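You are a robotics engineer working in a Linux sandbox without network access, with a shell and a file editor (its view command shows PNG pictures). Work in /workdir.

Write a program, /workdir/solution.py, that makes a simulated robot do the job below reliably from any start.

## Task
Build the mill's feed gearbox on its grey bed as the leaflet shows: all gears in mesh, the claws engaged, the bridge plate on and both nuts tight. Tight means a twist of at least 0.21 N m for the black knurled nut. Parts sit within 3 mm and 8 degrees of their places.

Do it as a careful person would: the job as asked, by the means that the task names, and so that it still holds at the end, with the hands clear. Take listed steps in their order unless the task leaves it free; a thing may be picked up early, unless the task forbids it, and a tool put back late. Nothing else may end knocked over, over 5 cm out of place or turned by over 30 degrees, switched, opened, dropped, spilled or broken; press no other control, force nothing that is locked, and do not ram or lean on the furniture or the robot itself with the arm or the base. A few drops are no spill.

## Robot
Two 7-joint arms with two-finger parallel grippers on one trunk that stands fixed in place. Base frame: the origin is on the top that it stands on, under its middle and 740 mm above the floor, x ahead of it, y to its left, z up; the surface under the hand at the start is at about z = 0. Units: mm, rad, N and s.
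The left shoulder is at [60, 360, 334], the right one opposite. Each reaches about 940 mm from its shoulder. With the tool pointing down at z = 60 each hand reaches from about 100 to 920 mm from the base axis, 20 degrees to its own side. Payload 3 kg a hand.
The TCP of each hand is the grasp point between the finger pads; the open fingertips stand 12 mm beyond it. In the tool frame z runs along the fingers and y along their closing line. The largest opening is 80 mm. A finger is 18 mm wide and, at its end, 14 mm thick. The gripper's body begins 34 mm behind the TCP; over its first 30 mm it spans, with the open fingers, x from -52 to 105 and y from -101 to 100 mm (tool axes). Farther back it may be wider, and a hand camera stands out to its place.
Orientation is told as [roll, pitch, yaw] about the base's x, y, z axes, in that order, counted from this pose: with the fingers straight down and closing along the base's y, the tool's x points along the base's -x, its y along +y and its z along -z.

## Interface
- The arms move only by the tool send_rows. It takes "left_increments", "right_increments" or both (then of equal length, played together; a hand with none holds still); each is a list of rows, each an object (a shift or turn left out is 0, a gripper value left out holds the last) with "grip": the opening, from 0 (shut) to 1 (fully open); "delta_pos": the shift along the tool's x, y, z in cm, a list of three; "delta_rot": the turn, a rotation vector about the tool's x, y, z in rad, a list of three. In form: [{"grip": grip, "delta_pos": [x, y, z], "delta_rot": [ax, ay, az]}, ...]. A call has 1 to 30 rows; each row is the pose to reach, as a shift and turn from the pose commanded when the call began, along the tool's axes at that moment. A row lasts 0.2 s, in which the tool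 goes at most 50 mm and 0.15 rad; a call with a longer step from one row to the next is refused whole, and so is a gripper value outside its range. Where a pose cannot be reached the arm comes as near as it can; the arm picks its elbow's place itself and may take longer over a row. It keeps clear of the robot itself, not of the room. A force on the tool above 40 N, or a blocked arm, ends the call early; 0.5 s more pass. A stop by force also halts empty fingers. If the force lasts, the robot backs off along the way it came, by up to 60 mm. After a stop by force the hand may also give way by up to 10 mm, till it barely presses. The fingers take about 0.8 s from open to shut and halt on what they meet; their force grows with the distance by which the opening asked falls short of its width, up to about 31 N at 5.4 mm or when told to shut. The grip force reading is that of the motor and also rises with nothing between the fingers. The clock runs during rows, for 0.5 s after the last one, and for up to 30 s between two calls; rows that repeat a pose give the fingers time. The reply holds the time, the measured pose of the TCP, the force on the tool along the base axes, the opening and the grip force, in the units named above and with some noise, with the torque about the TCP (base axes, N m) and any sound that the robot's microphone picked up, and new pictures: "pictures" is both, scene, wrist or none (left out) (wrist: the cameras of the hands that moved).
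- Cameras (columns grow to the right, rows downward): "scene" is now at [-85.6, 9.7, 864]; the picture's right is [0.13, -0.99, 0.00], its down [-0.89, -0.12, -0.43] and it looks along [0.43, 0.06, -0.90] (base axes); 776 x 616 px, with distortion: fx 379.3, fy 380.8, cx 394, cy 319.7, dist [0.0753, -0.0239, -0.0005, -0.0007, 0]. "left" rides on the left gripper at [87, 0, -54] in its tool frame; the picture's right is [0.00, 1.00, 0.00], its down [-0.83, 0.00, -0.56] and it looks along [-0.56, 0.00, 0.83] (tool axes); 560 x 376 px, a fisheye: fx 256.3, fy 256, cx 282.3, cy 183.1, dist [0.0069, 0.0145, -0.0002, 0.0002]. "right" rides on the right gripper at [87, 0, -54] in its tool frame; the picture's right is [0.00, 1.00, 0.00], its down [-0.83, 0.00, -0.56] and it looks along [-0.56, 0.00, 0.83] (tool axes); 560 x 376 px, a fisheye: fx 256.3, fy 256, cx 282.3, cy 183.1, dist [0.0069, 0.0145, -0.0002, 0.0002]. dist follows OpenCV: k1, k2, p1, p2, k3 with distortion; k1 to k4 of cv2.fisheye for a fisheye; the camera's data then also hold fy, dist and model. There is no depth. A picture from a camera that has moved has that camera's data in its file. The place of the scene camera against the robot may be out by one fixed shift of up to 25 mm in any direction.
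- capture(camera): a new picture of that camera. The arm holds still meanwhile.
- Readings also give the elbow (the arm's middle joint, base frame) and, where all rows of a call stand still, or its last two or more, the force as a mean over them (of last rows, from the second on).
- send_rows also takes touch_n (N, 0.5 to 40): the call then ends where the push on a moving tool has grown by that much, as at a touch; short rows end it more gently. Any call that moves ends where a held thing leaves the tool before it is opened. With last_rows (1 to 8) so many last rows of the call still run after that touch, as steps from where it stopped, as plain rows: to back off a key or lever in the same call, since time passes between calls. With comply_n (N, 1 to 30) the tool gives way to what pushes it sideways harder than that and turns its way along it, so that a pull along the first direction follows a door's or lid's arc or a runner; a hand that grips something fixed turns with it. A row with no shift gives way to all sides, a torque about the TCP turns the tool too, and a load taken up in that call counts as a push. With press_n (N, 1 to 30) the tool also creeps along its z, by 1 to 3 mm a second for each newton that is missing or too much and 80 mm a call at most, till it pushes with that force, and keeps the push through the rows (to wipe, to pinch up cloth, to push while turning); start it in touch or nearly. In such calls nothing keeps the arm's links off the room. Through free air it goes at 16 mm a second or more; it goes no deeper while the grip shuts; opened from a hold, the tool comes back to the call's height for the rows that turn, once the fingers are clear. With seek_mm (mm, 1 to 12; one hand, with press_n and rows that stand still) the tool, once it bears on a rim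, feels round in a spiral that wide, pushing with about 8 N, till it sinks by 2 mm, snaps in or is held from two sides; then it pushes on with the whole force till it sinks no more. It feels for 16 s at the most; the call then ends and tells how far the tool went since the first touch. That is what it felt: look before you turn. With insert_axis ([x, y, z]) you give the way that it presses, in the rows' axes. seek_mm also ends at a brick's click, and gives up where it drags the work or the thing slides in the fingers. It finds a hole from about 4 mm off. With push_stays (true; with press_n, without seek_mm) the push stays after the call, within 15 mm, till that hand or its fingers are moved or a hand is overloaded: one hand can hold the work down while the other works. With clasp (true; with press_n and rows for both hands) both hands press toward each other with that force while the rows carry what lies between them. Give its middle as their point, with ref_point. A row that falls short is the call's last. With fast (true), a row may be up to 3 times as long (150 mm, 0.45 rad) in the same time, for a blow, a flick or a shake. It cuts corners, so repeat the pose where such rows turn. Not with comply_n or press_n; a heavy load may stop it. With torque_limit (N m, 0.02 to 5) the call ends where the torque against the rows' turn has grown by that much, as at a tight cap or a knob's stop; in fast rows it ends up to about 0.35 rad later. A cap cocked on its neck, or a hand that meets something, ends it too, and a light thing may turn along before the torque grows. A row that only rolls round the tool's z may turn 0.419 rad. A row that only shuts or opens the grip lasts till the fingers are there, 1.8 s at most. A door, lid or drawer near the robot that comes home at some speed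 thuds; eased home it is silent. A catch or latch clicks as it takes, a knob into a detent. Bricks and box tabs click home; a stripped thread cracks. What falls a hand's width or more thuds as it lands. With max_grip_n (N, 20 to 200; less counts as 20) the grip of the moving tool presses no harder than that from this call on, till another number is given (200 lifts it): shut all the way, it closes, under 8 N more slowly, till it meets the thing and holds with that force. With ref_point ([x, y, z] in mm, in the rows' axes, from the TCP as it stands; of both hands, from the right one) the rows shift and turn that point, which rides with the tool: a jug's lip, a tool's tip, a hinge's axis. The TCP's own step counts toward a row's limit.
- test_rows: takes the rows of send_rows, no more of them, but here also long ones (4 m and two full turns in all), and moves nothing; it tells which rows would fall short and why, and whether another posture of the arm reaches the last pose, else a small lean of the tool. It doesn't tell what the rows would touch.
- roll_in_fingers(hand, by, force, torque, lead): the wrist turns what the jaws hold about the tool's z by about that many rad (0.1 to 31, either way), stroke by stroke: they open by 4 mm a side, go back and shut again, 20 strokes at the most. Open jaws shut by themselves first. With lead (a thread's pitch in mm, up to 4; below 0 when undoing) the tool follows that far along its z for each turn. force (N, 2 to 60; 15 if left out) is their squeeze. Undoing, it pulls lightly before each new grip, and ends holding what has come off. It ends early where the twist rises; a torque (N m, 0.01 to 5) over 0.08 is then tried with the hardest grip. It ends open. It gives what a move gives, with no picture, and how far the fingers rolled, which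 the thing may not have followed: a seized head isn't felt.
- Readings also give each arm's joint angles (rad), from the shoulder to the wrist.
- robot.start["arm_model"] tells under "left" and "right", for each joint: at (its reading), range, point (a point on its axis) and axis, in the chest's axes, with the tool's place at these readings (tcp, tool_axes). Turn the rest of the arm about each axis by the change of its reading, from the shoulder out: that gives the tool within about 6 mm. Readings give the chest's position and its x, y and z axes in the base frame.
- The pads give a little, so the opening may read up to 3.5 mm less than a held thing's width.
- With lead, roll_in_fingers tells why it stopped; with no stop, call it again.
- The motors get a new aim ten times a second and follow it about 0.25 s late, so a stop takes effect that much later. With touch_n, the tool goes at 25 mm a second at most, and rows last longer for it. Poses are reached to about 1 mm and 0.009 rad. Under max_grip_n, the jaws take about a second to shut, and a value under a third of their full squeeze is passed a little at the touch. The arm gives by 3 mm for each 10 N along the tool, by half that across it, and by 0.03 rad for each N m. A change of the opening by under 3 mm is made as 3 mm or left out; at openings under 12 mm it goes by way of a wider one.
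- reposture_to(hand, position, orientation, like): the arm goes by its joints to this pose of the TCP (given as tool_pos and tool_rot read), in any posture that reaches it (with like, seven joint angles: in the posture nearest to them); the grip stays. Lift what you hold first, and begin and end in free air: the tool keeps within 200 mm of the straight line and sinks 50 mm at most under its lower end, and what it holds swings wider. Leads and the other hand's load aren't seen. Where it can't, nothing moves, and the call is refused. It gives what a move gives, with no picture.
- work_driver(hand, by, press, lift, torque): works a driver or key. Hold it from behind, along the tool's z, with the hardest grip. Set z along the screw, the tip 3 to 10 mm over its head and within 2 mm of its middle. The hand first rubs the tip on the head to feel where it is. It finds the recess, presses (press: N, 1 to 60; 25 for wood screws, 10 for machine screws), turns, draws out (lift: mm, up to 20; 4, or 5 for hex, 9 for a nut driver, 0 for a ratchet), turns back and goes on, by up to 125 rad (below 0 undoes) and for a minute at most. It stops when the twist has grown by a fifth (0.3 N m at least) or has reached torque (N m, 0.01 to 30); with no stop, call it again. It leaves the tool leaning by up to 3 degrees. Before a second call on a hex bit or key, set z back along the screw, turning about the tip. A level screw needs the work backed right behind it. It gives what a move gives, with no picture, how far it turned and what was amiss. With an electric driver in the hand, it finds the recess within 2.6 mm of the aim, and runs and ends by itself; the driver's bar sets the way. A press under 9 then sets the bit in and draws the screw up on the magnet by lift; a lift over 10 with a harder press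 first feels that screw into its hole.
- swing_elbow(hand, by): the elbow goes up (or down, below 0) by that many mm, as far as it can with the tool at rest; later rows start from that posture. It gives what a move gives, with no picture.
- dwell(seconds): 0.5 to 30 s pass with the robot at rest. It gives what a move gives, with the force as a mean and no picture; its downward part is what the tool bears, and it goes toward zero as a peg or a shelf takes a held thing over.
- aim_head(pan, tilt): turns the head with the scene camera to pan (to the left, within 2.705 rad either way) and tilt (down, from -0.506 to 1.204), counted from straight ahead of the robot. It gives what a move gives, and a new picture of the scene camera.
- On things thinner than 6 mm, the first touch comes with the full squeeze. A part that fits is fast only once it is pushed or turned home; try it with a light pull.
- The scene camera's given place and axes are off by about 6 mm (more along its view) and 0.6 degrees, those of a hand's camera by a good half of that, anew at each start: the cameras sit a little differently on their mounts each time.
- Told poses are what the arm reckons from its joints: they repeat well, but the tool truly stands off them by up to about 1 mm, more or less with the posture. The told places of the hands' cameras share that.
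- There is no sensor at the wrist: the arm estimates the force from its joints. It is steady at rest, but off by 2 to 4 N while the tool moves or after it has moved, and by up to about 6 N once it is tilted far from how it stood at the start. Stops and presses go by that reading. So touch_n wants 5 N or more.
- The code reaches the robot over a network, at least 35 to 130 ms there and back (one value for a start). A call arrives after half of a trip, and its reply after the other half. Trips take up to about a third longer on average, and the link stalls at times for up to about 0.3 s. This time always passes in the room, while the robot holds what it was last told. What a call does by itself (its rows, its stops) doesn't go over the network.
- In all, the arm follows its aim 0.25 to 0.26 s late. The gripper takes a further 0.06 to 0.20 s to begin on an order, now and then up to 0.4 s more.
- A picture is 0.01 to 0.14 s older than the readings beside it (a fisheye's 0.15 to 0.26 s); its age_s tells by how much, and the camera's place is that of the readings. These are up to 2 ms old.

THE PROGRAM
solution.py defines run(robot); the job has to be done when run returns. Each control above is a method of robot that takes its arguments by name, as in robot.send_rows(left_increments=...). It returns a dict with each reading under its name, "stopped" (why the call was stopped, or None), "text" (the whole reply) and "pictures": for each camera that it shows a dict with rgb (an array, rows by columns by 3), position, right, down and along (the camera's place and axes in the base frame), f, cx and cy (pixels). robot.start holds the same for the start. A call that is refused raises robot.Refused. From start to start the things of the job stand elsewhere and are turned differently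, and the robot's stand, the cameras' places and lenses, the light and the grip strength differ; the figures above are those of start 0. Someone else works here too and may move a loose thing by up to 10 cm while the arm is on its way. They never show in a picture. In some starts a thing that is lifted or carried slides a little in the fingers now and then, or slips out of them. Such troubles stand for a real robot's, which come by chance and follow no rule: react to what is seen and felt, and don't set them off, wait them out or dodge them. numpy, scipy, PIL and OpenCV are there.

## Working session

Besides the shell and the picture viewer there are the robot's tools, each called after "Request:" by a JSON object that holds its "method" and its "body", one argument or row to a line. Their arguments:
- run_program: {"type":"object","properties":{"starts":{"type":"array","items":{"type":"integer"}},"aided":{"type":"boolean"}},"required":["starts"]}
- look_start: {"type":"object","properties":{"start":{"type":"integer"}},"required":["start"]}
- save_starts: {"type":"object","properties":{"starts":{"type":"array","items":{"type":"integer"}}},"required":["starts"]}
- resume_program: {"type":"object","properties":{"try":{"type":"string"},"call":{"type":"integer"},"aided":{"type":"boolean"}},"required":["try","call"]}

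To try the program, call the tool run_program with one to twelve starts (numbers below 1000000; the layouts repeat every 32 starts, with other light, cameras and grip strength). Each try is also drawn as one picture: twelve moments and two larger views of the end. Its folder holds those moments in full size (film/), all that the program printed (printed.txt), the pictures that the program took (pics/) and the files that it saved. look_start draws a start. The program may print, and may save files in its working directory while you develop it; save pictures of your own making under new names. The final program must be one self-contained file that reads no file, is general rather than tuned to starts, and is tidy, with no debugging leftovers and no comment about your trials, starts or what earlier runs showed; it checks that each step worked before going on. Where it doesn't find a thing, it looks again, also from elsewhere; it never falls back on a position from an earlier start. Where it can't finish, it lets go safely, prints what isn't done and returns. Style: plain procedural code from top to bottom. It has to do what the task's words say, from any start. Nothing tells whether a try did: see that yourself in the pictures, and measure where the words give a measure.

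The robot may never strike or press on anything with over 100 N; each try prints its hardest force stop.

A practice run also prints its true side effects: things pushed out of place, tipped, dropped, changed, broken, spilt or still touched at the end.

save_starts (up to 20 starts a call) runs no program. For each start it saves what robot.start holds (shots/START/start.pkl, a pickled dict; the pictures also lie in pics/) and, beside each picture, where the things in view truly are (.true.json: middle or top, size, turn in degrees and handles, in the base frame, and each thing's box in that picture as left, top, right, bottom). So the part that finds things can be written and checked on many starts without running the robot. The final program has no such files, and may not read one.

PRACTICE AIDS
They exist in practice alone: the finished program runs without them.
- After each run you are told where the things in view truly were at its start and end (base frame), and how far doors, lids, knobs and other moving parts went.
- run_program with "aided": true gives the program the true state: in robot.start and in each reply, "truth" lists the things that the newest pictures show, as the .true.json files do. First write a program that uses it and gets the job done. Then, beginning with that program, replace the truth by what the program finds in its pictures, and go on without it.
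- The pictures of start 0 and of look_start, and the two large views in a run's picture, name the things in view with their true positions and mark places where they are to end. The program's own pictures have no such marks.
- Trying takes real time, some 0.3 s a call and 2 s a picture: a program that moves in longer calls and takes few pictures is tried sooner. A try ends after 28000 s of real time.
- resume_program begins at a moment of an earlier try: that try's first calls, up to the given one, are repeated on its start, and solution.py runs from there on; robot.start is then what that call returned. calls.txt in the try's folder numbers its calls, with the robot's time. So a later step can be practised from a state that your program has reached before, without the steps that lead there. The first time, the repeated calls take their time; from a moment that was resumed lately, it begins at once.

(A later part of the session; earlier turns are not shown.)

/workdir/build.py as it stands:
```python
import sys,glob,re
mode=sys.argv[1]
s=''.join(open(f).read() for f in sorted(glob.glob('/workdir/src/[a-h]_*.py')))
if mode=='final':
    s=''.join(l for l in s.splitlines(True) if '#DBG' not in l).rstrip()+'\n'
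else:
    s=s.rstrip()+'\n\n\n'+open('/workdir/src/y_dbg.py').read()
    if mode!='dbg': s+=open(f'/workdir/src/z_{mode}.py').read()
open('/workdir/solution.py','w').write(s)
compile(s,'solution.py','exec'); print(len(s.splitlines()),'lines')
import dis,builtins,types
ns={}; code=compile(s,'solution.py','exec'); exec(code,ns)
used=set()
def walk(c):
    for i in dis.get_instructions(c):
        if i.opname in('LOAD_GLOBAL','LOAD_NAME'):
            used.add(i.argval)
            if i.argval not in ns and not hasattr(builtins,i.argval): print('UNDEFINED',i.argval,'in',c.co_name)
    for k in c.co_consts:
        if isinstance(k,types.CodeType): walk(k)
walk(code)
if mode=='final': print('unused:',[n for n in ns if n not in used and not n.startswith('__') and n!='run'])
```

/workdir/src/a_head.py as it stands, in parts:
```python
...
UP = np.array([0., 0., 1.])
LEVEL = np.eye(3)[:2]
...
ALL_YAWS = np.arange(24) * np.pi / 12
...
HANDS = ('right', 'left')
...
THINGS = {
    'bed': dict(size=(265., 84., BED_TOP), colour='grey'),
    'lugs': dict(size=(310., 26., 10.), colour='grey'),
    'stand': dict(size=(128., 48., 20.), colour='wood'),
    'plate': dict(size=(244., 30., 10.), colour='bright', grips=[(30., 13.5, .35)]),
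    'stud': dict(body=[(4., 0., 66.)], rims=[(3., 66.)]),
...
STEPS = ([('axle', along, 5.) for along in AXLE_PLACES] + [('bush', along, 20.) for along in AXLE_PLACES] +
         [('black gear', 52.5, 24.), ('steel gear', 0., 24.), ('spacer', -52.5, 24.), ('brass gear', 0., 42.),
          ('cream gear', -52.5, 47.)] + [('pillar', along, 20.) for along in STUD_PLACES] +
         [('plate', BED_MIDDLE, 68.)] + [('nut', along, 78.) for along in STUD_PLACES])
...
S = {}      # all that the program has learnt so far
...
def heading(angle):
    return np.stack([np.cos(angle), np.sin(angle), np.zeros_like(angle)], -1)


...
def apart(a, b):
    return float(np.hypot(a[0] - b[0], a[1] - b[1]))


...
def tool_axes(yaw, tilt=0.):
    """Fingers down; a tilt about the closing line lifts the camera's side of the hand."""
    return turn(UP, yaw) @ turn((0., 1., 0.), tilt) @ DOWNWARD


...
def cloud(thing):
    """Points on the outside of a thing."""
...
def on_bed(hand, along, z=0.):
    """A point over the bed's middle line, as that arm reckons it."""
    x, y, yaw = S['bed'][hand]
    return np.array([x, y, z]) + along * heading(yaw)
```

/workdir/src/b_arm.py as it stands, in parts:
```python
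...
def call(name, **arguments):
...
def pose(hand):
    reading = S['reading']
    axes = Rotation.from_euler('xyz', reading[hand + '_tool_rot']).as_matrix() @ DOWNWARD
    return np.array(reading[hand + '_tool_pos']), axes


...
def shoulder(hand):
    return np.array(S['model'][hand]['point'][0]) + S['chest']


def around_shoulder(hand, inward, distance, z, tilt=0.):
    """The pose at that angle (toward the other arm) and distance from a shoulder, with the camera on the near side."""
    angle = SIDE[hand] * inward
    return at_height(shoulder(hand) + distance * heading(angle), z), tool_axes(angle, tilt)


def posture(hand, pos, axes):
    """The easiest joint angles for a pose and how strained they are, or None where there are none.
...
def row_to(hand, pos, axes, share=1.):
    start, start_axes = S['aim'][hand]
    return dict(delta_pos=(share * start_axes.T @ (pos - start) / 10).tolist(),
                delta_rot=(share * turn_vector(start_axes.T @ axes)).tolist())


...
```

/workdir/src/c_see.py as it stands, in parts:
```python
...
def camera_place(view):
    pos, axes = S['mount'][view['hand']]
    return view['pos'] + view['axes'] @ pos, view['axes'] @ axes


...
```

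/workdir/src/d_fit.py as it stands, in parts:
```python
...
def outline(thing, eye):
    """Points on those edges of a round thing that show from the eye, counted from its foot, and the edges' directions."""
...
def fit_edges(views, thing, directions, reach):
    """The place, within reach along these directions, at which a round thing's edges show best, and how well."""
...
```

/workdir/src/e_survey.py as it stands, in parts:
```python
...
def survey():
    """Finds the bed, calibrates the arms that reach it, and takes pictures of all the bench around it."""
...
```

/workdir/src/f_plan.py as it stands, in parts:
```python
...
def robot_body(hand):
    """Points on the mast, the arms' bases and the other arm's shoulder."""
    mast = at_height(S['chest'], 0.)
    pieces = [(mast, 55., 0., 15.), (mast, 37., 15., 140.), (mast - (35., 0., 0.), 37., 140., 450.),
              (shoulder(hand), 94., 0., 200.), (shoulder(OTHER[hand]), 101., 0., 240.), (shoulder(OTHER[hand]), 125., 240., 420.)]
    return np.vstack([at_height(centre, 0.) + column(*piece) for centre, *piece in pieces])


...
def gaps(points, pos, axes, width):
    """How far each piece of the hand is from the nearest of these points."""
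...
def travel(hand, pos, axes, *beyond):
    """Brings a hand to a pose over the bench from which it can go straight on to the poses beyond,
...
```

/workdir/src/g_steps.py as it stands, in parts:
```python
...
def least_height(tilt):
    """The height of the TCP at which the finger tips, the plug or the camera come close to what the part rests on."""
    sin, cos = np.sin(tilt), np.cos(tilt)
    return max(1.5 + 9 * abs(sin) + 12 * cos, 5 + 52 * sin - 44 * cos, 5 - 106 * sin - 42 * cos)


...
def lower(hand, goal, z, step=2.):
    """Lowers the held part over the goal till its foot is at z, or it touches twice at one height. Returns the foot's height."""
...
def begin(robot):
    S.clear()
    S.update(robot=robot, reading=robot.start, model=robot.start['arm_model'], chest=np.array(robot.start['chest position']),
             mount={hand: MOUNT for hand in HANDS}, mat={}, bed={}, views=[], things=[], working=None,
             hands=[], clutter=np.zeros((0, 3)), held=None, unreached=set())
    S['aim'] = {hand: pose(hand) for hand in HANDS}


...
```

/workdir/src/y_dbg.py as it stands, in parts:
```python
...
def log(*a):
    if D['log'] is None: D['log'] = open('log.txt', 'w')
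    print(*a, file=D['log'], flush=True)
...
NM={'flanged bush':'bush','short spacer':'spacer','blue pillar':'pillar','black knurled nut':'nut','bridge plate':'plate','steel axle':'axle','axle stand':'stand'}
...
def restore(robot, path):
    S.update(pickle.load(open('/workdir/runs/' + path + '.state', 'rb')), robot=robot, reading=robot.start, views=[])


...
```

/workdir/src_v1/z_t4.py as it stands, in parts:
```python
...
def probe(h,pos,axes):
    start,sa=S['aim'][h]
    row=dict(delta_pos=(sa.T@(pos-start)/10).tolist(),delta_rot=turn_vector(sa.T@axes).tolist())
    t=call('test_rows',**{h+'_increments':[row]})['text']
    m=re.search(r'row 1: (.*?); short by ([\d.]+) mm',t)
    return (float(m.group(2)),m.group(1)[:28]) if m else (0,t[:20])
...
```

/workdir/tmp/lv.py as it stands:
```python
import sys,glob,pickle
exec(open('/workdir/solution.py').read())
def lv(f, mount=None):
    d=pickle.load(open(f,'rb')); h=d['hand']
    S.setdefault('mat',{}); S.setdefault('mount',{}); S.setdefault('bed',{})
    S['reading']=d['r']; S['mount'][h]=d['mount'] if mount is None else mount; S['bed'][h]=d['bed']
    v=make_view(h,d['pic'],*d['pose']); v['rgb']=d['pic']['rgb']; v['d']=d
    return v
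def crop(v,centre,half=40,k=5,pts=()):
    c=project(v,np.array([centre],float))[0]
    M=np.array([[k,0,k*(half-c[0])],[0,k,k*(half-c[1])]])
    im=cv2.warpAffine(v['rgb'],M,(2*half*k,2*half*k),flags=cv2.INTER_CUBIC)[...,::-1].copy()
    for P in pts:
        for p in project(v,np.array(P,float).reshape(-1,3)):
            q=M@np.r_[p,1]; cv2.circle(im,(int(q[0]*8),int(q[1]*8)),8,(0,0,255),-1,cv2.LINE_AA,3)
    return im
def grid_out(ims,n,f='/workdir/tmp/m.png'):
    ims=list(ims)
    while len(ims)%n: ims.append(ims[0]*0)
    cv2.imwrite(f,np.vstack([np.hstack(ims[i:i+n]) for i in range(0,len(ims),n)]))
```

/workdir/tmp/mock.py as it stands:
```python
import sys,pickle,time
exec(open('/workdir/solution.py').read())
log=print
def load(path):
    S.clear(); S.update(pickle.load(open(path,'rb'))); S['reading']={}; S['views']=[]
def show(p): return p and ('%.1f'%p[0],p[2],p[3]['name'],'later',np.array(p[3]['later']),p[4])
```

```bash
cd /workdir; cat src/z_t3.py src/z_t4.py; grep -hE "CANDIDATE" runs/03[4-9]*/log.txt runs/04[01]*/log.txt | python3 -c "
import sys,re,collections
C=collections.Counter(); seen=set()
for l in sys.stdin:
    m=re.match(r'\s*CANDIDATE (?:\d )?([a-z ]+?) \[.*truly \[\((\[.*?\]), (\d+)\)',l)
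    if m and (m[1],m[2]) not in seen:
        seen.add((m[1],m[2])); t=int(m[3]); C[m[1],'up' if t<10 else 'down' if t>165 else 'lying' if 65<t<115 else 'lean']+=1
print(sorted(C.items()))"
```

```text
def T(name): return [(t['centre'],t['foot_top_z'],t['tilt'],t['yaw']) for t in S['reading'].get('truth') or [] if NM.get(t['name'],t['name'])==name]
def plate_holes(view,pl):
    fit_plate(view,pl)
    top=pl['place']+10*UP; line=heading(pl['yaw'])
    c=[find_hole(view,top+a*line,4.3,1.)[1] for a in (100,-115,-100,115)]
    print('ends',np.array(c),pl['place'],pl['yaw'])
    if c[2]+c[3]>c[0]+c[1]: pl['yaw']+=np.pi
def run(robot):
    restore(robot,'025_start33/nut')
    for h in HANDS: S['aim'][h]=pose(h)
    h='right'; S['held']=None
    def show(tag):
        look(h); print(tag,[t[3] for t in T('nut') if t[0][2]>50],'yaw %.1f'%np.degrees(yaw_of(pose(h)[1])),pose(h)[0])
    show('start')
    for tq in (.07,.15,.25,.35,.45,.45,.55,.55):
        r=call('roll_in_fingers',hand=h,by=12.6 if tq<.1 else 3.,lead=1.25,torque=tq)
        S['aim'][h]=pose(h)
        print(tq,r['stopped'],r['fingers rolled'],r['strokes'],r.get('sound'),end=' | ')
        show('')
import re
def probe(h,pos,axes):
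    start,sa=S['aim'][h]
    row=dict(delta_pos=(sa.T@(pos-start)/10).tolist(),delta_rot=turn_vector(sa.T@axes).tolist())
    t=call('test_rows',**{h+'_increments':[row]})['text']
    m=re.search(r'row 1: (.*?); short by ([\d.]+) mm',t)
    return (float(m.group(2)),m.group(1)[:28]) if m else (0,t[:20])
def lean_axes(direction,tilt):
    # wrist displaced toward 'direction'
    return tool_axes(direction,-tilt) if False else tool_axes(direction,tilt)
def stage(h,pos,axes):
    j,m=arm_solutions(h,pos,axes); m[np.abs(j[:,4])>1.5]=-1e3
    if m.max()<0: return False
    if pose(h)[0][2]<180: move(h,at_height(S['aim'][h][0],220))
    top=at_height(pos,max(pos[2],220))
    return jump(h,top,j[m.argmax()],axes)
def run(robot):
    begin(robot); f=open('log.txt','w')
    def P(*a): print(*a,file=f,flush=True)
    spot,yaw=around_shoulder('right',-1.4,500.,380.); swing('right',spot,*posture('right',spot,tool_axes(yaw),380.))
    for tilt,yaws in ((0.,(0,np.pi/2,np.pi,-np.pi/2)),(.3,(np.pi,-2.4,2.4)),(.55,(np.pi,-2.4,2.4)),(.8,(np.pi,-2.4,2.4))):
      for yaw in yaws:
        ax=tool_axes(yaw,tilt) if tilt==0 else [a for a in (tool_axes(yaw,tilt),tool_axes(yaw+np.pi,tilt)) if a[0,2]<0][0]
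        if not stage('left',np.array([290.,60,220]),ax): P('no stage',tilt,yaw); continue
        out=[]
        for ang in (-50,-20,10,40,65):
          for z in (30.,150.):
            a=np.radians(ang); start,sa=S['aim']['left']
            p1=220*heading(a*.7)+z*UP; p2=220*heading(a)+z*UP; p3=20*heading(a)+z*UP
            if ang>30: p1=np.array([260.,60,z]); p2=np.array([200,160*np.sin(a),z]) ; p3=np.array([0,160*np.sin(a),z])
            rows=[dict(delta_pos=(sa.T@(p-start)/10).tolist()) for p in (p1,p2,p3)]
            t=call('test_rows',left_increments=rows)['text']
            m=re.search(r'row (\d): (.*?); short by ([\d.]+) mm',t)
            if not m: out.append('ok'); continue
            k=int(m.group(1)); e=p3+(p2-p3)/np.linalg.norm(p2-p3)*float(m.group(3))
            out.append((f"({e[0]:.0f},{e[1]:.0f})" if k==3 else '!')+('O' if 'other arm' in m.group(2) else 'B' if 'body' in m.group(2) else 'J'))
        P('tilt',tilt,'yaw %.2f'%yaw_of(ax),'z',ax[:2,2],'q',np.array(S['reading']['left_joint angles'])[[2,4,6]],*out)
[(('axle', 'lean'), 1), (('axle', 'lying'), 9), (('axle', 'up'), 6), (('brass gear', 'up'), 3), (('bush', 'lying'), 3), (('bush', 'up'), 8), (('cream gear', 'up'), 3), (('nut', 'up'), 3), (('pillar', 'lying'), 1), (('pillar', 'up'), 1), (('spacer', 'up'), 1), (('steel gear', 'up'), 2)]
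```

```bash
cd /workdir && grep -hE -A3 "^\('brass" runs/042_start117/log.txt | cut -c1-200 | head -5
cat > src/z_t6.py <<'E'
import re
CASES=[('042_start122','nut',(165,313)),('042_start124','bush',(70,250)),('042_start140','spacer',(184,290)),('042_start140','pillar',(214,377))]
def run(robot):
    begin(robot); out=[]; shown=set()
    restore(robot,'042_start122/survey'); S['aim']={h:pose(h) for h in HANDS}; S['working']=None; S['bed']={h:np.array([267.,0.,1.57]) for h in HANDS}; S['things']=[]
    for hand in HANDS:
        log(travel(hand,*around_shoulder(hand,.9,450.,250.)), pose('left')[0], pose('right')[0])
        for path,kind,near in CASES:
            st=pickle.load(open('/workdir/runs/%s/survey.state'%path,'rb'))
            th=[t for t in st['things'] if t['kind']==kind and apart(t['place'],near)<6][0]
            pts=np.vstack([cloud(t) for t in st['things'] if t is not th]); body=robot_body(hand)
            for tilt in (-.55,-.35,0.,.35,.55,.7,.85,.95,1.1,1.25,1.45):
                h0=THINGS[kind]['grips'][0][1]; sin,cos=abs(np.sin(tilt)),np.cos(tilt)
                z=max(h0+9*sin+12*cos-12,least_height(tilt)); line=''
                for yaw in ALL_YAWS:
                    axes=tool_axes(yaw,tilt); pos=th['place']+z*UP+max(12*sin-9*cos,0)*np.sign(tilt)*heading(yaw)
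                    gb=gaps(body,pos,axes,40.).min(); gt=gaps(pts,pos,axes,40.).min()
                    c=np.hypot(*(pos-150*axes[:,2]-shoulder('left'))[:2])
                    if c<135: line+=' '; continue
                    t=call('test_rows',**{hand+'_increments':[row_to(hand,pos,axes)]})['text']
                    k='Y' if 'fall short' not in t else 'n' if 'no clear posture' in t or 'no posture' in t else 'A' if 'another posture' in t else '?'
                    if k not in shown: shown.add(k); log(k,t[:600])
                    line+= k if k not in 'YA' or gt>0 else k.lower() if k=='Y' else 'a'
                    out.append((path,kind,hand,tilt,yaw,pos,k,gb,gt,bool(posture(hand,pos,axes)),t))
                log(hand,kind,'%5.2f'%tilt,'z %.0f'%z,'|'+line+'|')
    pickle.dump(out,open('probe.pkl','wb'))
E
python3 build.py t6
```

```text
('brass gear', 0.0, 42.0) left (0.95, 0.0, 0.0, 58.0, -15) [108.   473.31   0.  ] lean 0.00 cost 18.9 True t 90.4
   fit brass gear [103.3  468.01   0.  ] moved [-4.7 -5.3  0. ] 0.00 score 0.66 truth 0.3
      try lean 0.00 yaw 0.00 floor 0 [103.9  467.31  12.  ] filled 0.67 [0.67] [0.46] spread 0.0 => 1.13
      try lean 1.57 yaw 0.26 floor 0 [108.   469.01  22.  ] filled 0.44 [0.7] [0.44] spread 0.0 => 0.88
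1746 lines
```

Request:
{"method": "run_program", "body": {
  "starts": [122],
  "aided": true
}}

```text
start 122: the program ran to its end; ended at 151 s after 1280 calls; force stops 0; side effects: none; picture: runs/043_start122/film.png
truly, at the start (base frame, mm): steel axle middle [247.0, 435.0, 44.0], turned -103.0 degrees; steel axle middle [238.0, 396.0, 44.0], turned -103.0 degrees; flanged bush middle [414.0, 269.0, 24.0], turned 75.0 degrees; steel axle middle [230.0, 357.0, 44.0], turned -103.0 degrees; flanged bush middle [343.0, 268.0, 24.0], turned -98.0 degrees; steel gear middle [281.0, -60.0, 12.0], turned -173.0 degrees; brass gear middle [289.0, -154.0, 12.0], turned 27.0 degrees; short spacer middle [476.0, 88.0, 12.0], turned -48.0 degrees; cream gear middle [391.0, -124.0, 9.0], turned -119.0 degrees; blue pillar middle [456.0, 396.0, 24.0], turned 180.0 degrees; blue pillar middle [459.0, 328.0, 24.0], turned 29.0 degrees; bridge plate middle [387.0, 62.0, 5.0], turned -102.0 degrees; black knurled nut middle [165.0, 313.0, 9.0], turned -98.0 degrees; gearbox leaflet middle [631.0, 150.0, 133.0], turned -90.0 degrees; axle stand middle [238.0, 396.0, 10.0], turned -103.0 degrees
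truly, at the end (base frame, mm): steel axle middle [247.0, 435.0, 44.0], turned -103.0 degrees; steel axle middle [238.0, 396.0, 44.0], turned -103.0 degrees; flanged bush middle [414.0, 269.0, 24.0], turned 75.0 degrees; steel axle middle [230.0, 357.0, 44.0], turned -103.0 degrees; flanged bush middle [343.0, 268.0, 24.0], turned -98.0 degrees; steel gear middle [281.0, -60.0, 12.0], turned -173.0 degrees; short spacer middle [476.0, 88.0, 12.0], turned -48.0 degrees; cream gear middle [391.0, -124.0, 9.0], turned -119.0 degrees; blue pillar middle [456.0, 396.0, 24.0], turned 180.0 degrees; blue pillar middle [459.0, 328.0, 24.0], turned 29.0 degrees; bridge plate middle [387.0, 62.0, 5.0], turned -102.0 degrees; black knurled nut middle [165.0, 313.0, 9.0], turned -98.0 degrees; gearbox leaflet middle [631.0, 150.0, 133.0], turned -90.0 degrees; red handwheel middle [402.0, -340.0, 34.0], turned -90.0 degrees
```

```bash
cd /workdir && cut -c1-520 runs/043_start122/log.txt
```

```text
True [144.9 852.7 379.5] [339.1  -7.3 249.6]
n right hand would fall short: row 1 (row 1: the arm would meet the robot's body; short by 98.0 mm and 0.157 rad; no clear posture reaches the last pose from here)
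right nut -0.55 z 25 |     nnnnnnnnnnnn       |
right nut -0.35 z 19 |      nnnnnnnnnn        |
right nut  0.00 z 17 |                        |
right nut  0.35 z 19 |nnnn              nnnnnn|
right nut  0.55 z 20 |nnnnn            nnnnnnn|
right nut  0.70 z 20 |nnnnnn          nnnnnnnn|
right nut  0.85 z 20 |nnnnnn          nnnnnnnn|
Y every row is in reach
right nut  0.95 z 22 |nnnnnn         nnnnnnnyy|
right nut  1.10 z 31 |nnnnnnn        nnnnnnnyy|
right nut  1.25 z 40 |nnnnnnn        nnnnnnnyy|
right nut  1.45 z 51 |ynnnnnn        nnnnnnyyy|
right bush -0.55 z 45 | nnnnnnnnnnnn           |
right bush -0.35 z 44 |  nnnnnnnnnn            |
right bush  0.00 z 42 |                        |
right bush  0.35 z 44 |              nnnnnnnnnn|
right bush  0.55 z 45 |n            nnnnnnnnnnn|
right bush  0.70 z 45 |n           nnnnnnnnnnnn|
right bush  0.85 z 45 |nn          nnnnnnnnnnnn|
right bush  0.95 z 44 |nn         nnnnnnnnnnnnn|
right bush  1.10 z 43 |nnn        nnnnnnnnynnnn|
right bush  1.25 z 42 |nnn        nnnnnnnnynnnn|
right bush  1.45 z 51 |nnn        nnnnnnnnynnnn|
right spacer -0.55 z 29 |   nnnnyyyyyyynnnn      |
right spacer -0.35 z 28 |   nnnnnYYyYYnnnnn      |
right spacer  0.00 z 26 |nnnnnnnnnnnnnnnnnnnnnnnn|
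right spacer  0.35 z 28 |nnnnnn         nnnnnnnnn|
right spacer  0.55 z 29 |nnnnnn         nnnnnnnnn|
right spacer  0.70 z 29 |nynnnn         nnnnYnnnn|
right spacer  0.85 z 29 |yynnnn         nnnnyyyyy|
right spacer  0.95 z 28 |yynnnnn        nnnnyyyyy|
right spacer  1.10 z 31 |yynnnnn       nnnnnyyyyy|
right spacer  1.25 z 40 |ynnnnnn       nnnnnyyyyy|
right spacer  1.45 z 51 |ynnnnnn       nnnnnyyyyy|
right pillar -0.55 z 45 |     nnnnyyyynnnnnnnn   |
right pillar -0.35 z 44 |     nnnnnyynnnnnnnnn   |
right pillar  0.00 z 42 |nnnnnnnnnnnnnnnnnnnnnnnn|
right pillar  0.35 z 44 |nnnnnnnnn        nnnnnnn|
right pillar  0.55 z 45 |nnnnnnnnn        nnnnyyn|
right pillar  0.70 z 45 |ynnnnnnnn        nnnnyyy|
right pillar  0.85 z 45 |nnnnnnnnn        nnnnyyy|
right pillar  0.95 z 44 |nnnnnnnnn        nnnyyyy|
right pillar  1.10 z 43 |nnnnnnnnn       nnnnyyyy|
right pillar  1.25 z 42 |nnnnnnnnn       nnnnyyyy|
right pillar  1.45 z 51 |nnnnnnnnnn      nnnnyyyn|
True [339.4   7.2 250.4] [ 145.1 -852.9  380.3]
left nut -0.55 z 25 |     nnnnnnnnnnnn       |
left nut -0.35 z 19 |      nnnnnnnnnn        |
left nut  0.00 z 17 |                        |
left nut  0.35 z 19 |nnnn              nnnnnn|
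left nut  0.55 z 20 |nnnnn            nnnnnnn|
left nut  0.70 z 20 |nnnnnn          nnnnnnnn|
left nut  0.85 z 20 |nnnnnn          nnnnnnnn|
left nut  0.95 z 22 |nnnnnn         nnnnnnnyy|
left nut  1.10 z 31 |nnnnnnn        nnnnnnnyy|
left nut  1.25 z 40 |nnnnnnn        nnnnnnnyy|
left nut  1.45 z 51 |ynnnnnn        nnnnnnyyy|
left bush -0.55 z 45 | nnnnnnnnnnnn           |
left bush -0.35 z 44 |  nnnnnnnnnn            |
left bush  0.00 z 42 |                        |
left bush  0.35 z 44 |              nnnnnnnnnn|
left bush  0.55 z 45 |n            nnnnnnnnnnn|
left bush  0.70 z 45 |n           nnnnnnnnnnnn|
left bush  0.85 z 45 |nn          nnnnnnnnnnnn|
left bush  0.95 z 44 |nn         nnnnnnnnnnnnn|
left bush  1.10 z 43 |nnn        nnnnnnnynnnnn|
left bush  1.25 z 42 |nnn        nnnnnnnyynnnn|
left bush  1.45 z 51 |nnn        nnnnnnnnynnnn|
A left hand would fall short: row 1 (row 1: joint 4, 7 at its end (1 is at the shoulder); short by 16.0 mm and 0.122 rad; another posture of the arm reaches the last pose)
left spacer -0.55 z 29 |   nnnnnyaayyynnnn      |
left spacer -0.35 z 28 |   nnnnnAAaAAnnnnn      |
left spacer  0.00 z 26 |nnnnnnnnnnnnnnnnnnnnnnnn|
left spacer  0.35 z 28 |nnnnnn         nnnnnnnnn|
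left spacer  0.55 z 29 |nnnnnn         nnnnnnnnn|
left spacer  0.70 z 29 |nynnnn         nnnnnnnnn|
left spacer  0.85 z 29 |yynnnn         nnnnyyyyy|
left spacer  0.95 z 28 |yynnnnn        nnnnyyyyy|
left spacer  1.10 z 31 |yynnnnn       nnnnnnyyyy|
left spacer  1.25 z 40 |yynnnnn       nnnnnyyyyy|
left spacer  1.45 z 51 |yynnnnn       nnnnnyyyyy|
left pillar -0.55 z 45 |     nnnnaanyyaaannnn   |
left pillar -0.35 z 44 |     nnnnnaaaaaannnnn   |
left pillar  0.00 z 42 |nnnnnnnnnnnaaAAannnnnnnn|
left pillar  0.35 z 44 |nnnnnnnnn        nnnnnnn|
left pillar  0.55 z 45 |nnnyannnn        nnnnayn|
left pillar  0.70 z 45 |yyyyynnnn        nnnnyyy|
left pillar  0.85 z 45 |yyyyynnnn        nnnnyyy|
left pillar  0.95 z 44 |yyyyynnnn        nnnnyyy|
left pillar  1.10 z 43 |yyyyyynnn       nnnnyyyy|
left pillar  1.25 z 42 |yyyyyynnn       nnnnyyyy|
left pillar  1.45 z 51 |yyyyyynnnn      nnnnyyyy|
```

```bash
cd /workdir && cat > tmp/t.py <<'E'
exec(open('/workdir/tmp/mock.py').read())
load('/workdir/runs/042_start122/survey.state')
P=pickle.load(open('/workdir/runs/043_start122/probe.pkl','rb'))
PIECES=lambda inner:[[(-9, inner, -10), (9, inner + 14, 12)],[(-11, inner, -34), (11, inner + 28, -10)],[(-31, 0, -100), (31, 45, -34)],[(-31, 45, -100), (31, 102, -34)],[(-53, 0, -100), (-31, 40, -44)],[(31, 0, -100), (106, 18, -42)],[(-60, 0, -260), (60, 60, -100)]]
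def radial(pos,axes):
    out=[]
    for lo,hi in PIECES(40.):
        g=np.stack(np.meshgrid(*[np.linspace(a,b,9) for a,b in zip(lo,hi)]),-1).reshape(-1,3); g=np.vstack([g,g*(1,-1,1)])
        w=pos+g@axes.T; r=np.hypot(w[:,0]-60,w[:,1]-360); i=r.argmin(); out.append((r[i],w[i,2]))
    return np.array(out)
for hand in HANDS:
  rows=[]
  for path,kind,h,tilt,yaw,pos,k,gb,gt,post,t in P:
    if h!=hand: continue
    R=radial(pos,tool_axes(yaw,tilt)); i=R[:,0].argmin()
    rows.append((R[i,0],k,i,R[i,1],kind,tilt,round(yaw,2),post,gb,R[:,0].round()))
  ok=sorted([r for r in rows if r[1] in 'YA'],key=lambda r:r[0])[:9]; no=sorted([r for r in rows if r[1]=='n'],key=lambda r:-r[0])[:14]
  print(hand)
  for r in ok+no: print('  %.0f %s piece %d z %.0f'%r[:4],*r[4:8],'gb %.1f'%r[8],r[9])
E
python3 tmp/t.py
```

```text
right
  89 Y piece 3 z 89 pillar 0.95 5.24 True gb -4.7 [104. 103. 126.  89. 160. 132. 142.]
  91 Y piece 3 z 74 spacer -0.55 1.83 True gb -4.9 [ 98. 102. 107.  91.  99. 170. 109.]
  92 Y piece 5 z 132 nut 0.95 6.02 True gb -6.0 [106. 123. 129. 132. 173.  92. 166.]
  92 Y piece 5 z 132 nut 0.95 5.76 True gb -5.7 [109. 125. 130. 134. 174.  92. 166.]
  93 Y piece 3 z 90 pillar -0.55 2.36 True gb -3.6 [109. 109. 118.  93. 112. 180. 118.]
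  93 Y piece 3 z 90 pillar 0.55 5.5 True gb -3.6 [109. 109. 118.  93. 169. 108. 118.]
  93 Y piece 3 z 74 spacer -0.55 3.4 True gb -3.6 [ 99. 103. 108.  93. 100. 171. 110.]
  94 Y piece 4 z 88 spacer -0.35 2.09 True gb -2.4 [112. 116. 109. 105.  94. 175. 102.]
  94 Y piece 5 z 136 pillar 0.55 5.76 True gb -3.3 [119. 125. 127. 119. 184.  94. 132.]
  156 n piece 0 z 59 pillar 1.45 0.0 False gb 99.0 [156. 177. 197. 199. 214. 196. 259.]
  153 n piece 0 z 59 pillar 1.45 0.26 False gb 99.0 [153. 175. 196. 197. 213. 195. 258.]
  152 n piece 0 z 47 pillar 1.25 0.0 False gb 68.3 [152. 172. 187. 189. 216. 171. 241.]
  150 n piece 0 z 46 pillar 1.1 0.0 False gb 48.5 [150. 168. 179. 181. 216. 152. 225.]
  150 n piece 0 z 47 pillar 1.25 0.26 False gb 67.5 [150. 170. 186. 187. 215. 170. 239.]
  147 n piece 0 z 46 pillar 1.1 0.26 False gb 47.7 [147. 166. 178. 179. 215. 151. 223.]
  144 n piece 0 z 59 pillar 1.45 6.02 False gb 99.0 [144. 166. 188. 188. 205. 190. 250.]
  141 n piece 0 z 59 pillar 1.45 0.52 False gb 99.0 [141. 162. 185. 184. 203. 188. 246.]
  138 n piece 0 z 47 pillar 1.25 0.52 False gb 55.9 [138. 157. 175. 174. 204. 165. 227.]
  135 n piece 0 z 46 pillar 1.1 0.52 False gb 38.3 [135. 153. 167. 166. 204. 146. 211.]
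  133 n piece 5 z 155 pillar 0.95 0.0 False gb 28.9 [148. 164. 170. 173. 214. 133. 207.]
  133 n piece 4 z 110 pillar -0.55 3.4 False gb 25.3 [142. 151. 146. 147. 133. 203. 156.]
  132 n piece 5 z 155 pillar 0.95 0.26 False gb 28.2 [145. 162. 169. 170. 213. 132. 206.]
  129 n piece 5 z 155 pillar 0.95 0.52 False gb 18.7 [133. 149. 158. 157. 203. 129. 194.]
left
  73 A piece 6 z 302 pillar 0.0 3.93 False gb -14.8 [121. 115. 105.  90.  90. 173.  73.]
  83 A piece 6 z 302 pillar 0.0 3.67 False gb -9.7 [134. 132. 114. 112.  93. 180.  83.]
  87 A piece 3 z 90 pillar 0.55 1.05 False gb -2.7 [107. 106. 117.  87. 166. 112. 115.]
  87 A piece 3 z 90 pillar -0.55 4.19 False gb -2.7 [107. 106. 117.  87. 111. 178. 115.]
  87 A piece 6 z 302 pillar 0.0 2.88 False gb -7.1 [138. 136. 116. 116.  95. 182.  87.]
  90 Y piece 3 z 87 pillar 1.1 1.31 True gb 3.7 [104. 103. 128.  90. 157. 139. 151.]
  92 Y piece 5 z 132 nut 0.95 6.02 True gb -0.4 [106. 123. 129. 132. 173.  92. 166.]
  92 Y piece 5 z 132 nut 0.95 5.76 True gb -0.0 [109. 125. 130. 134. 174.  92. 166.]
  93 A piece 3 z 90 pillar -0.55 2.36 False gb -0.1 [109. 109. 118.  93. 112. 180. 118.]
  125 n piece 4 z 110 pillar -0.55 2.88 True gb 24.7 [133. 142. 138. 138. 125. 199. 148.]
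  112 n piece 0 z 59 bush 1.45 4.71 True gb -26.5 [112. 133. 151. 155. 169. 150. 213.]
  103 n piece 0 z 34 spacer 1.1 4.97 True gb 13.6 [103. 116. 135. 123. 171. 127. 174.]
  103 n piece 0 z 46 bush 1.1 4.97 True gb 6.9 [103. 122. 132. 135. 169. 105. 178.]
  103 n piece 0 z 45 nut 1.25 5.5 True gb 7.3 [103. 123. 139. 139. 168. 126. 193.]
  102 n piece 0 z 59 bush 1.45 4.45 True gb -29.1 [102. 124. 145. 145. 162. 145. 207.]
  100 n piece 0 z 45 nut 1.25 0.0 True gb 6.9 [100. 121. 137. 137. 166. 124. 191.]
  100 n piece 0 z 34 nut 1.1 5.5 True gb 7.5 [100. 119. 131. 131. 168. 107. 177.]
  99 n piece 0 z 59 bush 1.45 5.24 True gb 5.6 [ 99. 120. 142. 142. 159. 143. 204.]
  98 n piece 0 z 47 bush 1.25 4.45 True gb -29.1 [ 98. 119. 135. 135. 164. 121. 189.]
  98 n piece 0 z 59 spacer 1.45 0.52 True gb 16.8 [ 98. 107. 137. 115. 155. 153. 186.]
  98 n piece 0 z 34 nut 1.1 0.0 True gb 6.4 [ 98. 117. 129. 129. 166. 106. 175.]
  98 n piece 0 z 59 spacer 1.45 4.71 True gb 16.7 [ 98. 106. 136. 113. 154. 153. 185.]
  96 n piece 0 z 46 bush 1.1 4.45 True gb -24.1 [ 96. 115. 127. 127. 164. 102. 173.]
```

```bash
cd /workdir && cat > tmp/t.py <<'E'
import re,glob,collections,numpy as np
M=collections.defaultdict(list)
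for f in glob.glob('/workdir/runs/03[5-9]*/log.txt')+glob.glob('/workdir/runs/04*/log.txt'):
    L=open(f).read().split('\n'); i=0
    while i<len(L):
        if 'try lean' in L[i]:
            j=i
            while j<len(L) and 'try lean' in L[j]: j+=1
            tr=[(float(re.search(r'lean (\S+)',l)[1]),float(l.split('=>')[1]),len(re.search(r'filled \S+ \[(.*?)\]',l)[1].split())) for l in L[i:j]]
            for n in (1,2):
                t=[x for x in tr if x[2]==n]
                if not t: continue
                up=max([s for l,s,_ in t if l==0],default=-9); ly=max([s for l,s,_ in t if 0<l<3],default=-9); dn=max([s for l,s,_ in t if l>3],default=-9)
                if n==1 and L[i-1].strip().startswith('fit '):
                    m=re.match(r'\s*fit ([a-z ]+) \[.*truth (\S+)',L[i-1])
                    if float(m[2])<3: M[m[1],'low','up'].append((ly-up,dn-up))
                elif j<len(L) and 'CANDIDATE' in L[j]:
                    m=re.match(r'\s*CANDIDATE (?:\d )?([a-z ]+?) \[.*?\] \S+ \[(.*?)\].*truly \[\(\[(.*?)\], (\d+)\)',L[j])
                    if m:
                        a=np.array(m[2].split(),float); b=np.array(m[3].split(','),float); t=int(m[4])
                        if np.hypot(*(a-b)[:2])<30: M[m[1],'close','up' if t<10 else 'down' if t>165 else 'lying'].append((ly-up,dn-up))
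            i=j
        else: i+=1
for k in sorted(M):
    a=np.array(M[k]); print(k,len(a),'lying-up',np.round(np.percentile(a[:,0],[0,50,100]),2),'down-up',np.round(np.percentile(a[:,1],[0,50,100]),2) if a[0,1]>-5 else '')
E
python3 tmp/t.py
```

```text
('axle', 'close', 'lying') 19 lying-up [0.01 0.63 0.97] down-up 
('axle', 'close', 'up') 8 lying-up [-0.49 -0.35  0.16] down-up 
('black gear', 'low', 'up') 23 lying-up [-0.44 -0.28 -0.19] down-up [-0.43 -0.34 -0.23]
('brass gear', 'close', 'up') 3 lying-up [-0.38 -0.36 -0.36] down-up [-0.31 -0.22 -0.21]
('brass gear', 'low', 'up') 29 lying-up [-0.31 -0.14 -0.07] down-up [-0.19 -0.14  0.  ]
('bush', 'close', 'lying') 2 lying-up [0.56 0.78 1.  ] down-up [-0.23 -0.15 -0.07]
('bush', 'close', 'up') 10 lying-up [-1.02 -0.82 -0.09] down-up [-0.8  -0.68  0.02]
('bush', 'low', 'up') 81 lying-up [-0.95 -0.42 -0.28] down-up [-0.97 -0.66 -0.26]
('cream gear', 'close', 'up') 4 lying-up [-0.68 -0.62 -0.3 ] down-up [-0.21 -0.2  -0.06]
('cream gear', 'low', 'up') 24 lying-up [-0.69 -0.46 -0.37] down-up [-0.26 -0.21 -0.03]
('nut', 'close', 'up') 6 lying-up [-0.4  -0.16 -0.03] down-up [-0.36 -0.13 -0.07]
('nut', 'low', 'up') 39 lying-up [-0.38 -0.25 -0.17] down-up [-0.37 -0.28 -0.17]
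('pillar', 'close', 'lying') 1 lying-up [0.63 0.63 0.63] down-up 
('pillar', 'close', 'up') 1 lying-up [-0.87 -0.87 -0.87] down-up 
('pillar', 'low', 'up') 39 lying-up [-0.76 -0.58 -0.43] down-up 
('spacer', 'close', 'up') 1 lying-up [-0.31 -0.31 -0.31] down-up 
('spacer', 'low', 'up') 21 lying-up [-0.32 -0.17 -0.09] down-up 
('steel gear', 'close', 'down') 14 lying-up [-0.29 -0.14  0.02] down-up [0.16 0.2  0.33]
('steel gear', 'close', 'up') 5 lying-up [-0.87 -0.56  0.07] down-up [-0.28 -0.23  0.09]
('steel gear', 'low', 'up') 33 lying-up [-0.52 -0.43 -0.26] down-up [-0.28 -0.22  0.  ]
```

```bash
cd /workdir && grep -H "ON PIN" runs/0[34]*/log.txt | sed 's/runs.//; s/.log.txt://; s/  */ /g' | cut -c1-150; ls runs/0[34]*/v*_pin_*.pkl | wc -l
```

```text
033_start33 ON PIN bush [266.93 -94.81 18.4 ] 0.83 0.33 [([267.0, -95.0, 44.0], [20.0, 67.0], 0, -150.0)]
033_start33 ON PIN cream gear [267.19 -95.03 45.6 ] 0.52 0.82 [([267.0, -95.0, 56.0], [47.0, 66.0], 0, -39.0)]
040_start100 ON PIN brass gear [266.77 -41.78 40.4 ] 0.69 0.48 [([267.0, -43.0, 54.0], [42.0, 66.0], 0, -147.0)]
040_start100 ON PIN pillar [ 266.98 -156.78 19.3 ] 0.64 0.66 [([267.0, -158.0, 44.0], [20.0, 68.0], 0, 4.0)]
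040_start101 ON PIN axle [266.8 -42.52 11.2 ] 0.29 0.05 [([267.0, -53.0, 25.0], [18.0, 32.0], 90, -177.0)]
040_start101 ON PIN axle [267.28 -94.9 20.6 ] 0.21 0.01 []
040_start96 ON PIN brass gear [267.84 56.85 46.8 ] 0.70 0.49 [([268.0, 57.0, 59.0], [47.0, 71.0], 0, 119.0)]
040_start99 ON PIN cream gear [266.56 -94.99 46.7 ] 0.54 0.75 [([267.0, -95.0, 56.0], [47.0, 66.0], 0, -108.0)]
042_start116 ON PIN brass gear [266.97 -42.3 49.4 ] 0.60 0.45 [([267.0, -43.0, 54.0], [42.0, 66.0], 0, 123.0)]
9
```

```bash
cd /workdir && python3 build.py dbg && cat > tmp/t.py <<'E'
exec(open('/workdir/tmp/lv.py').read())
ims=[]
for f in sorted(glob.glob('/workdir/runs/0[34]*/v*_pin_[bcp]*.pkl')):
    v=lv(f); th=v['d']['info']; kind=th['kind']; h=v['hand']
    T=min([t for t in v['d']['truth'] if NM.get(t['name'],t['name'])==kind],key=lambda t:apart(t['centre'],v['pos']))
    along=min([s for s in STEPS if s[0]==kind],key=lambda s:apart(on_bed(h,s[1]),v['pos']))
    zs=along[2]+np.arange(-3,13,1.)
    sc=[fit_edges([v],dict(th,place=on_bed(h,along[1],z),yaw=0.,lean=0.),LEVEL,.4)[1] for z in zs]
    print(f[14:26],kind,'true',T['foot_top_z'][0]-along[2],(np.array(sc)*100).round().astype(int))
    if kind=='brass gear':
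        t=dict(th,place=on_bed(h,along[1],T['foot_top_z'][0]),yaw=0.,lean=0.)
        ims.append(crop(v,t['place']+12*UP,75,3,[t['place']+outline(t,camera_place(v)[0])[0]]))
grid_out(ims,3)
E
python3 tmp/t.py
```

```text
1720 lines
033_start33/ bush true 0.0 [83 84 84 84 84 84 84 79 78 75 72 70 68 65 60 56]
033_start33/ cream gear true 0.0 [52 55 58 59 59 58 56 55 40 41 41 41 41 41 40 39]
040_start100 brass gear true 0.0 [68 69 70 71 71 71 72 72 70 70 69 69 68 67 66 63]
040_start100 pillar true 0.0 [62 63 64 65 65 66 66 65 65 64 61 57 48 53 52 49]
040_start96/ brass gear true 5.0 [63 63 63 69 69 70 71 71 72 73 73 74 74 75 71 68]
040_start99/ cream gear true 0.0 [50 53 55 56 57 57 56 54 52 48 40 40 40 39 38 36]
042_start116 brass gear true 0.0 [59 60 61 62 63 64 65 64 64 63 63 62 62 61 61 60]
```

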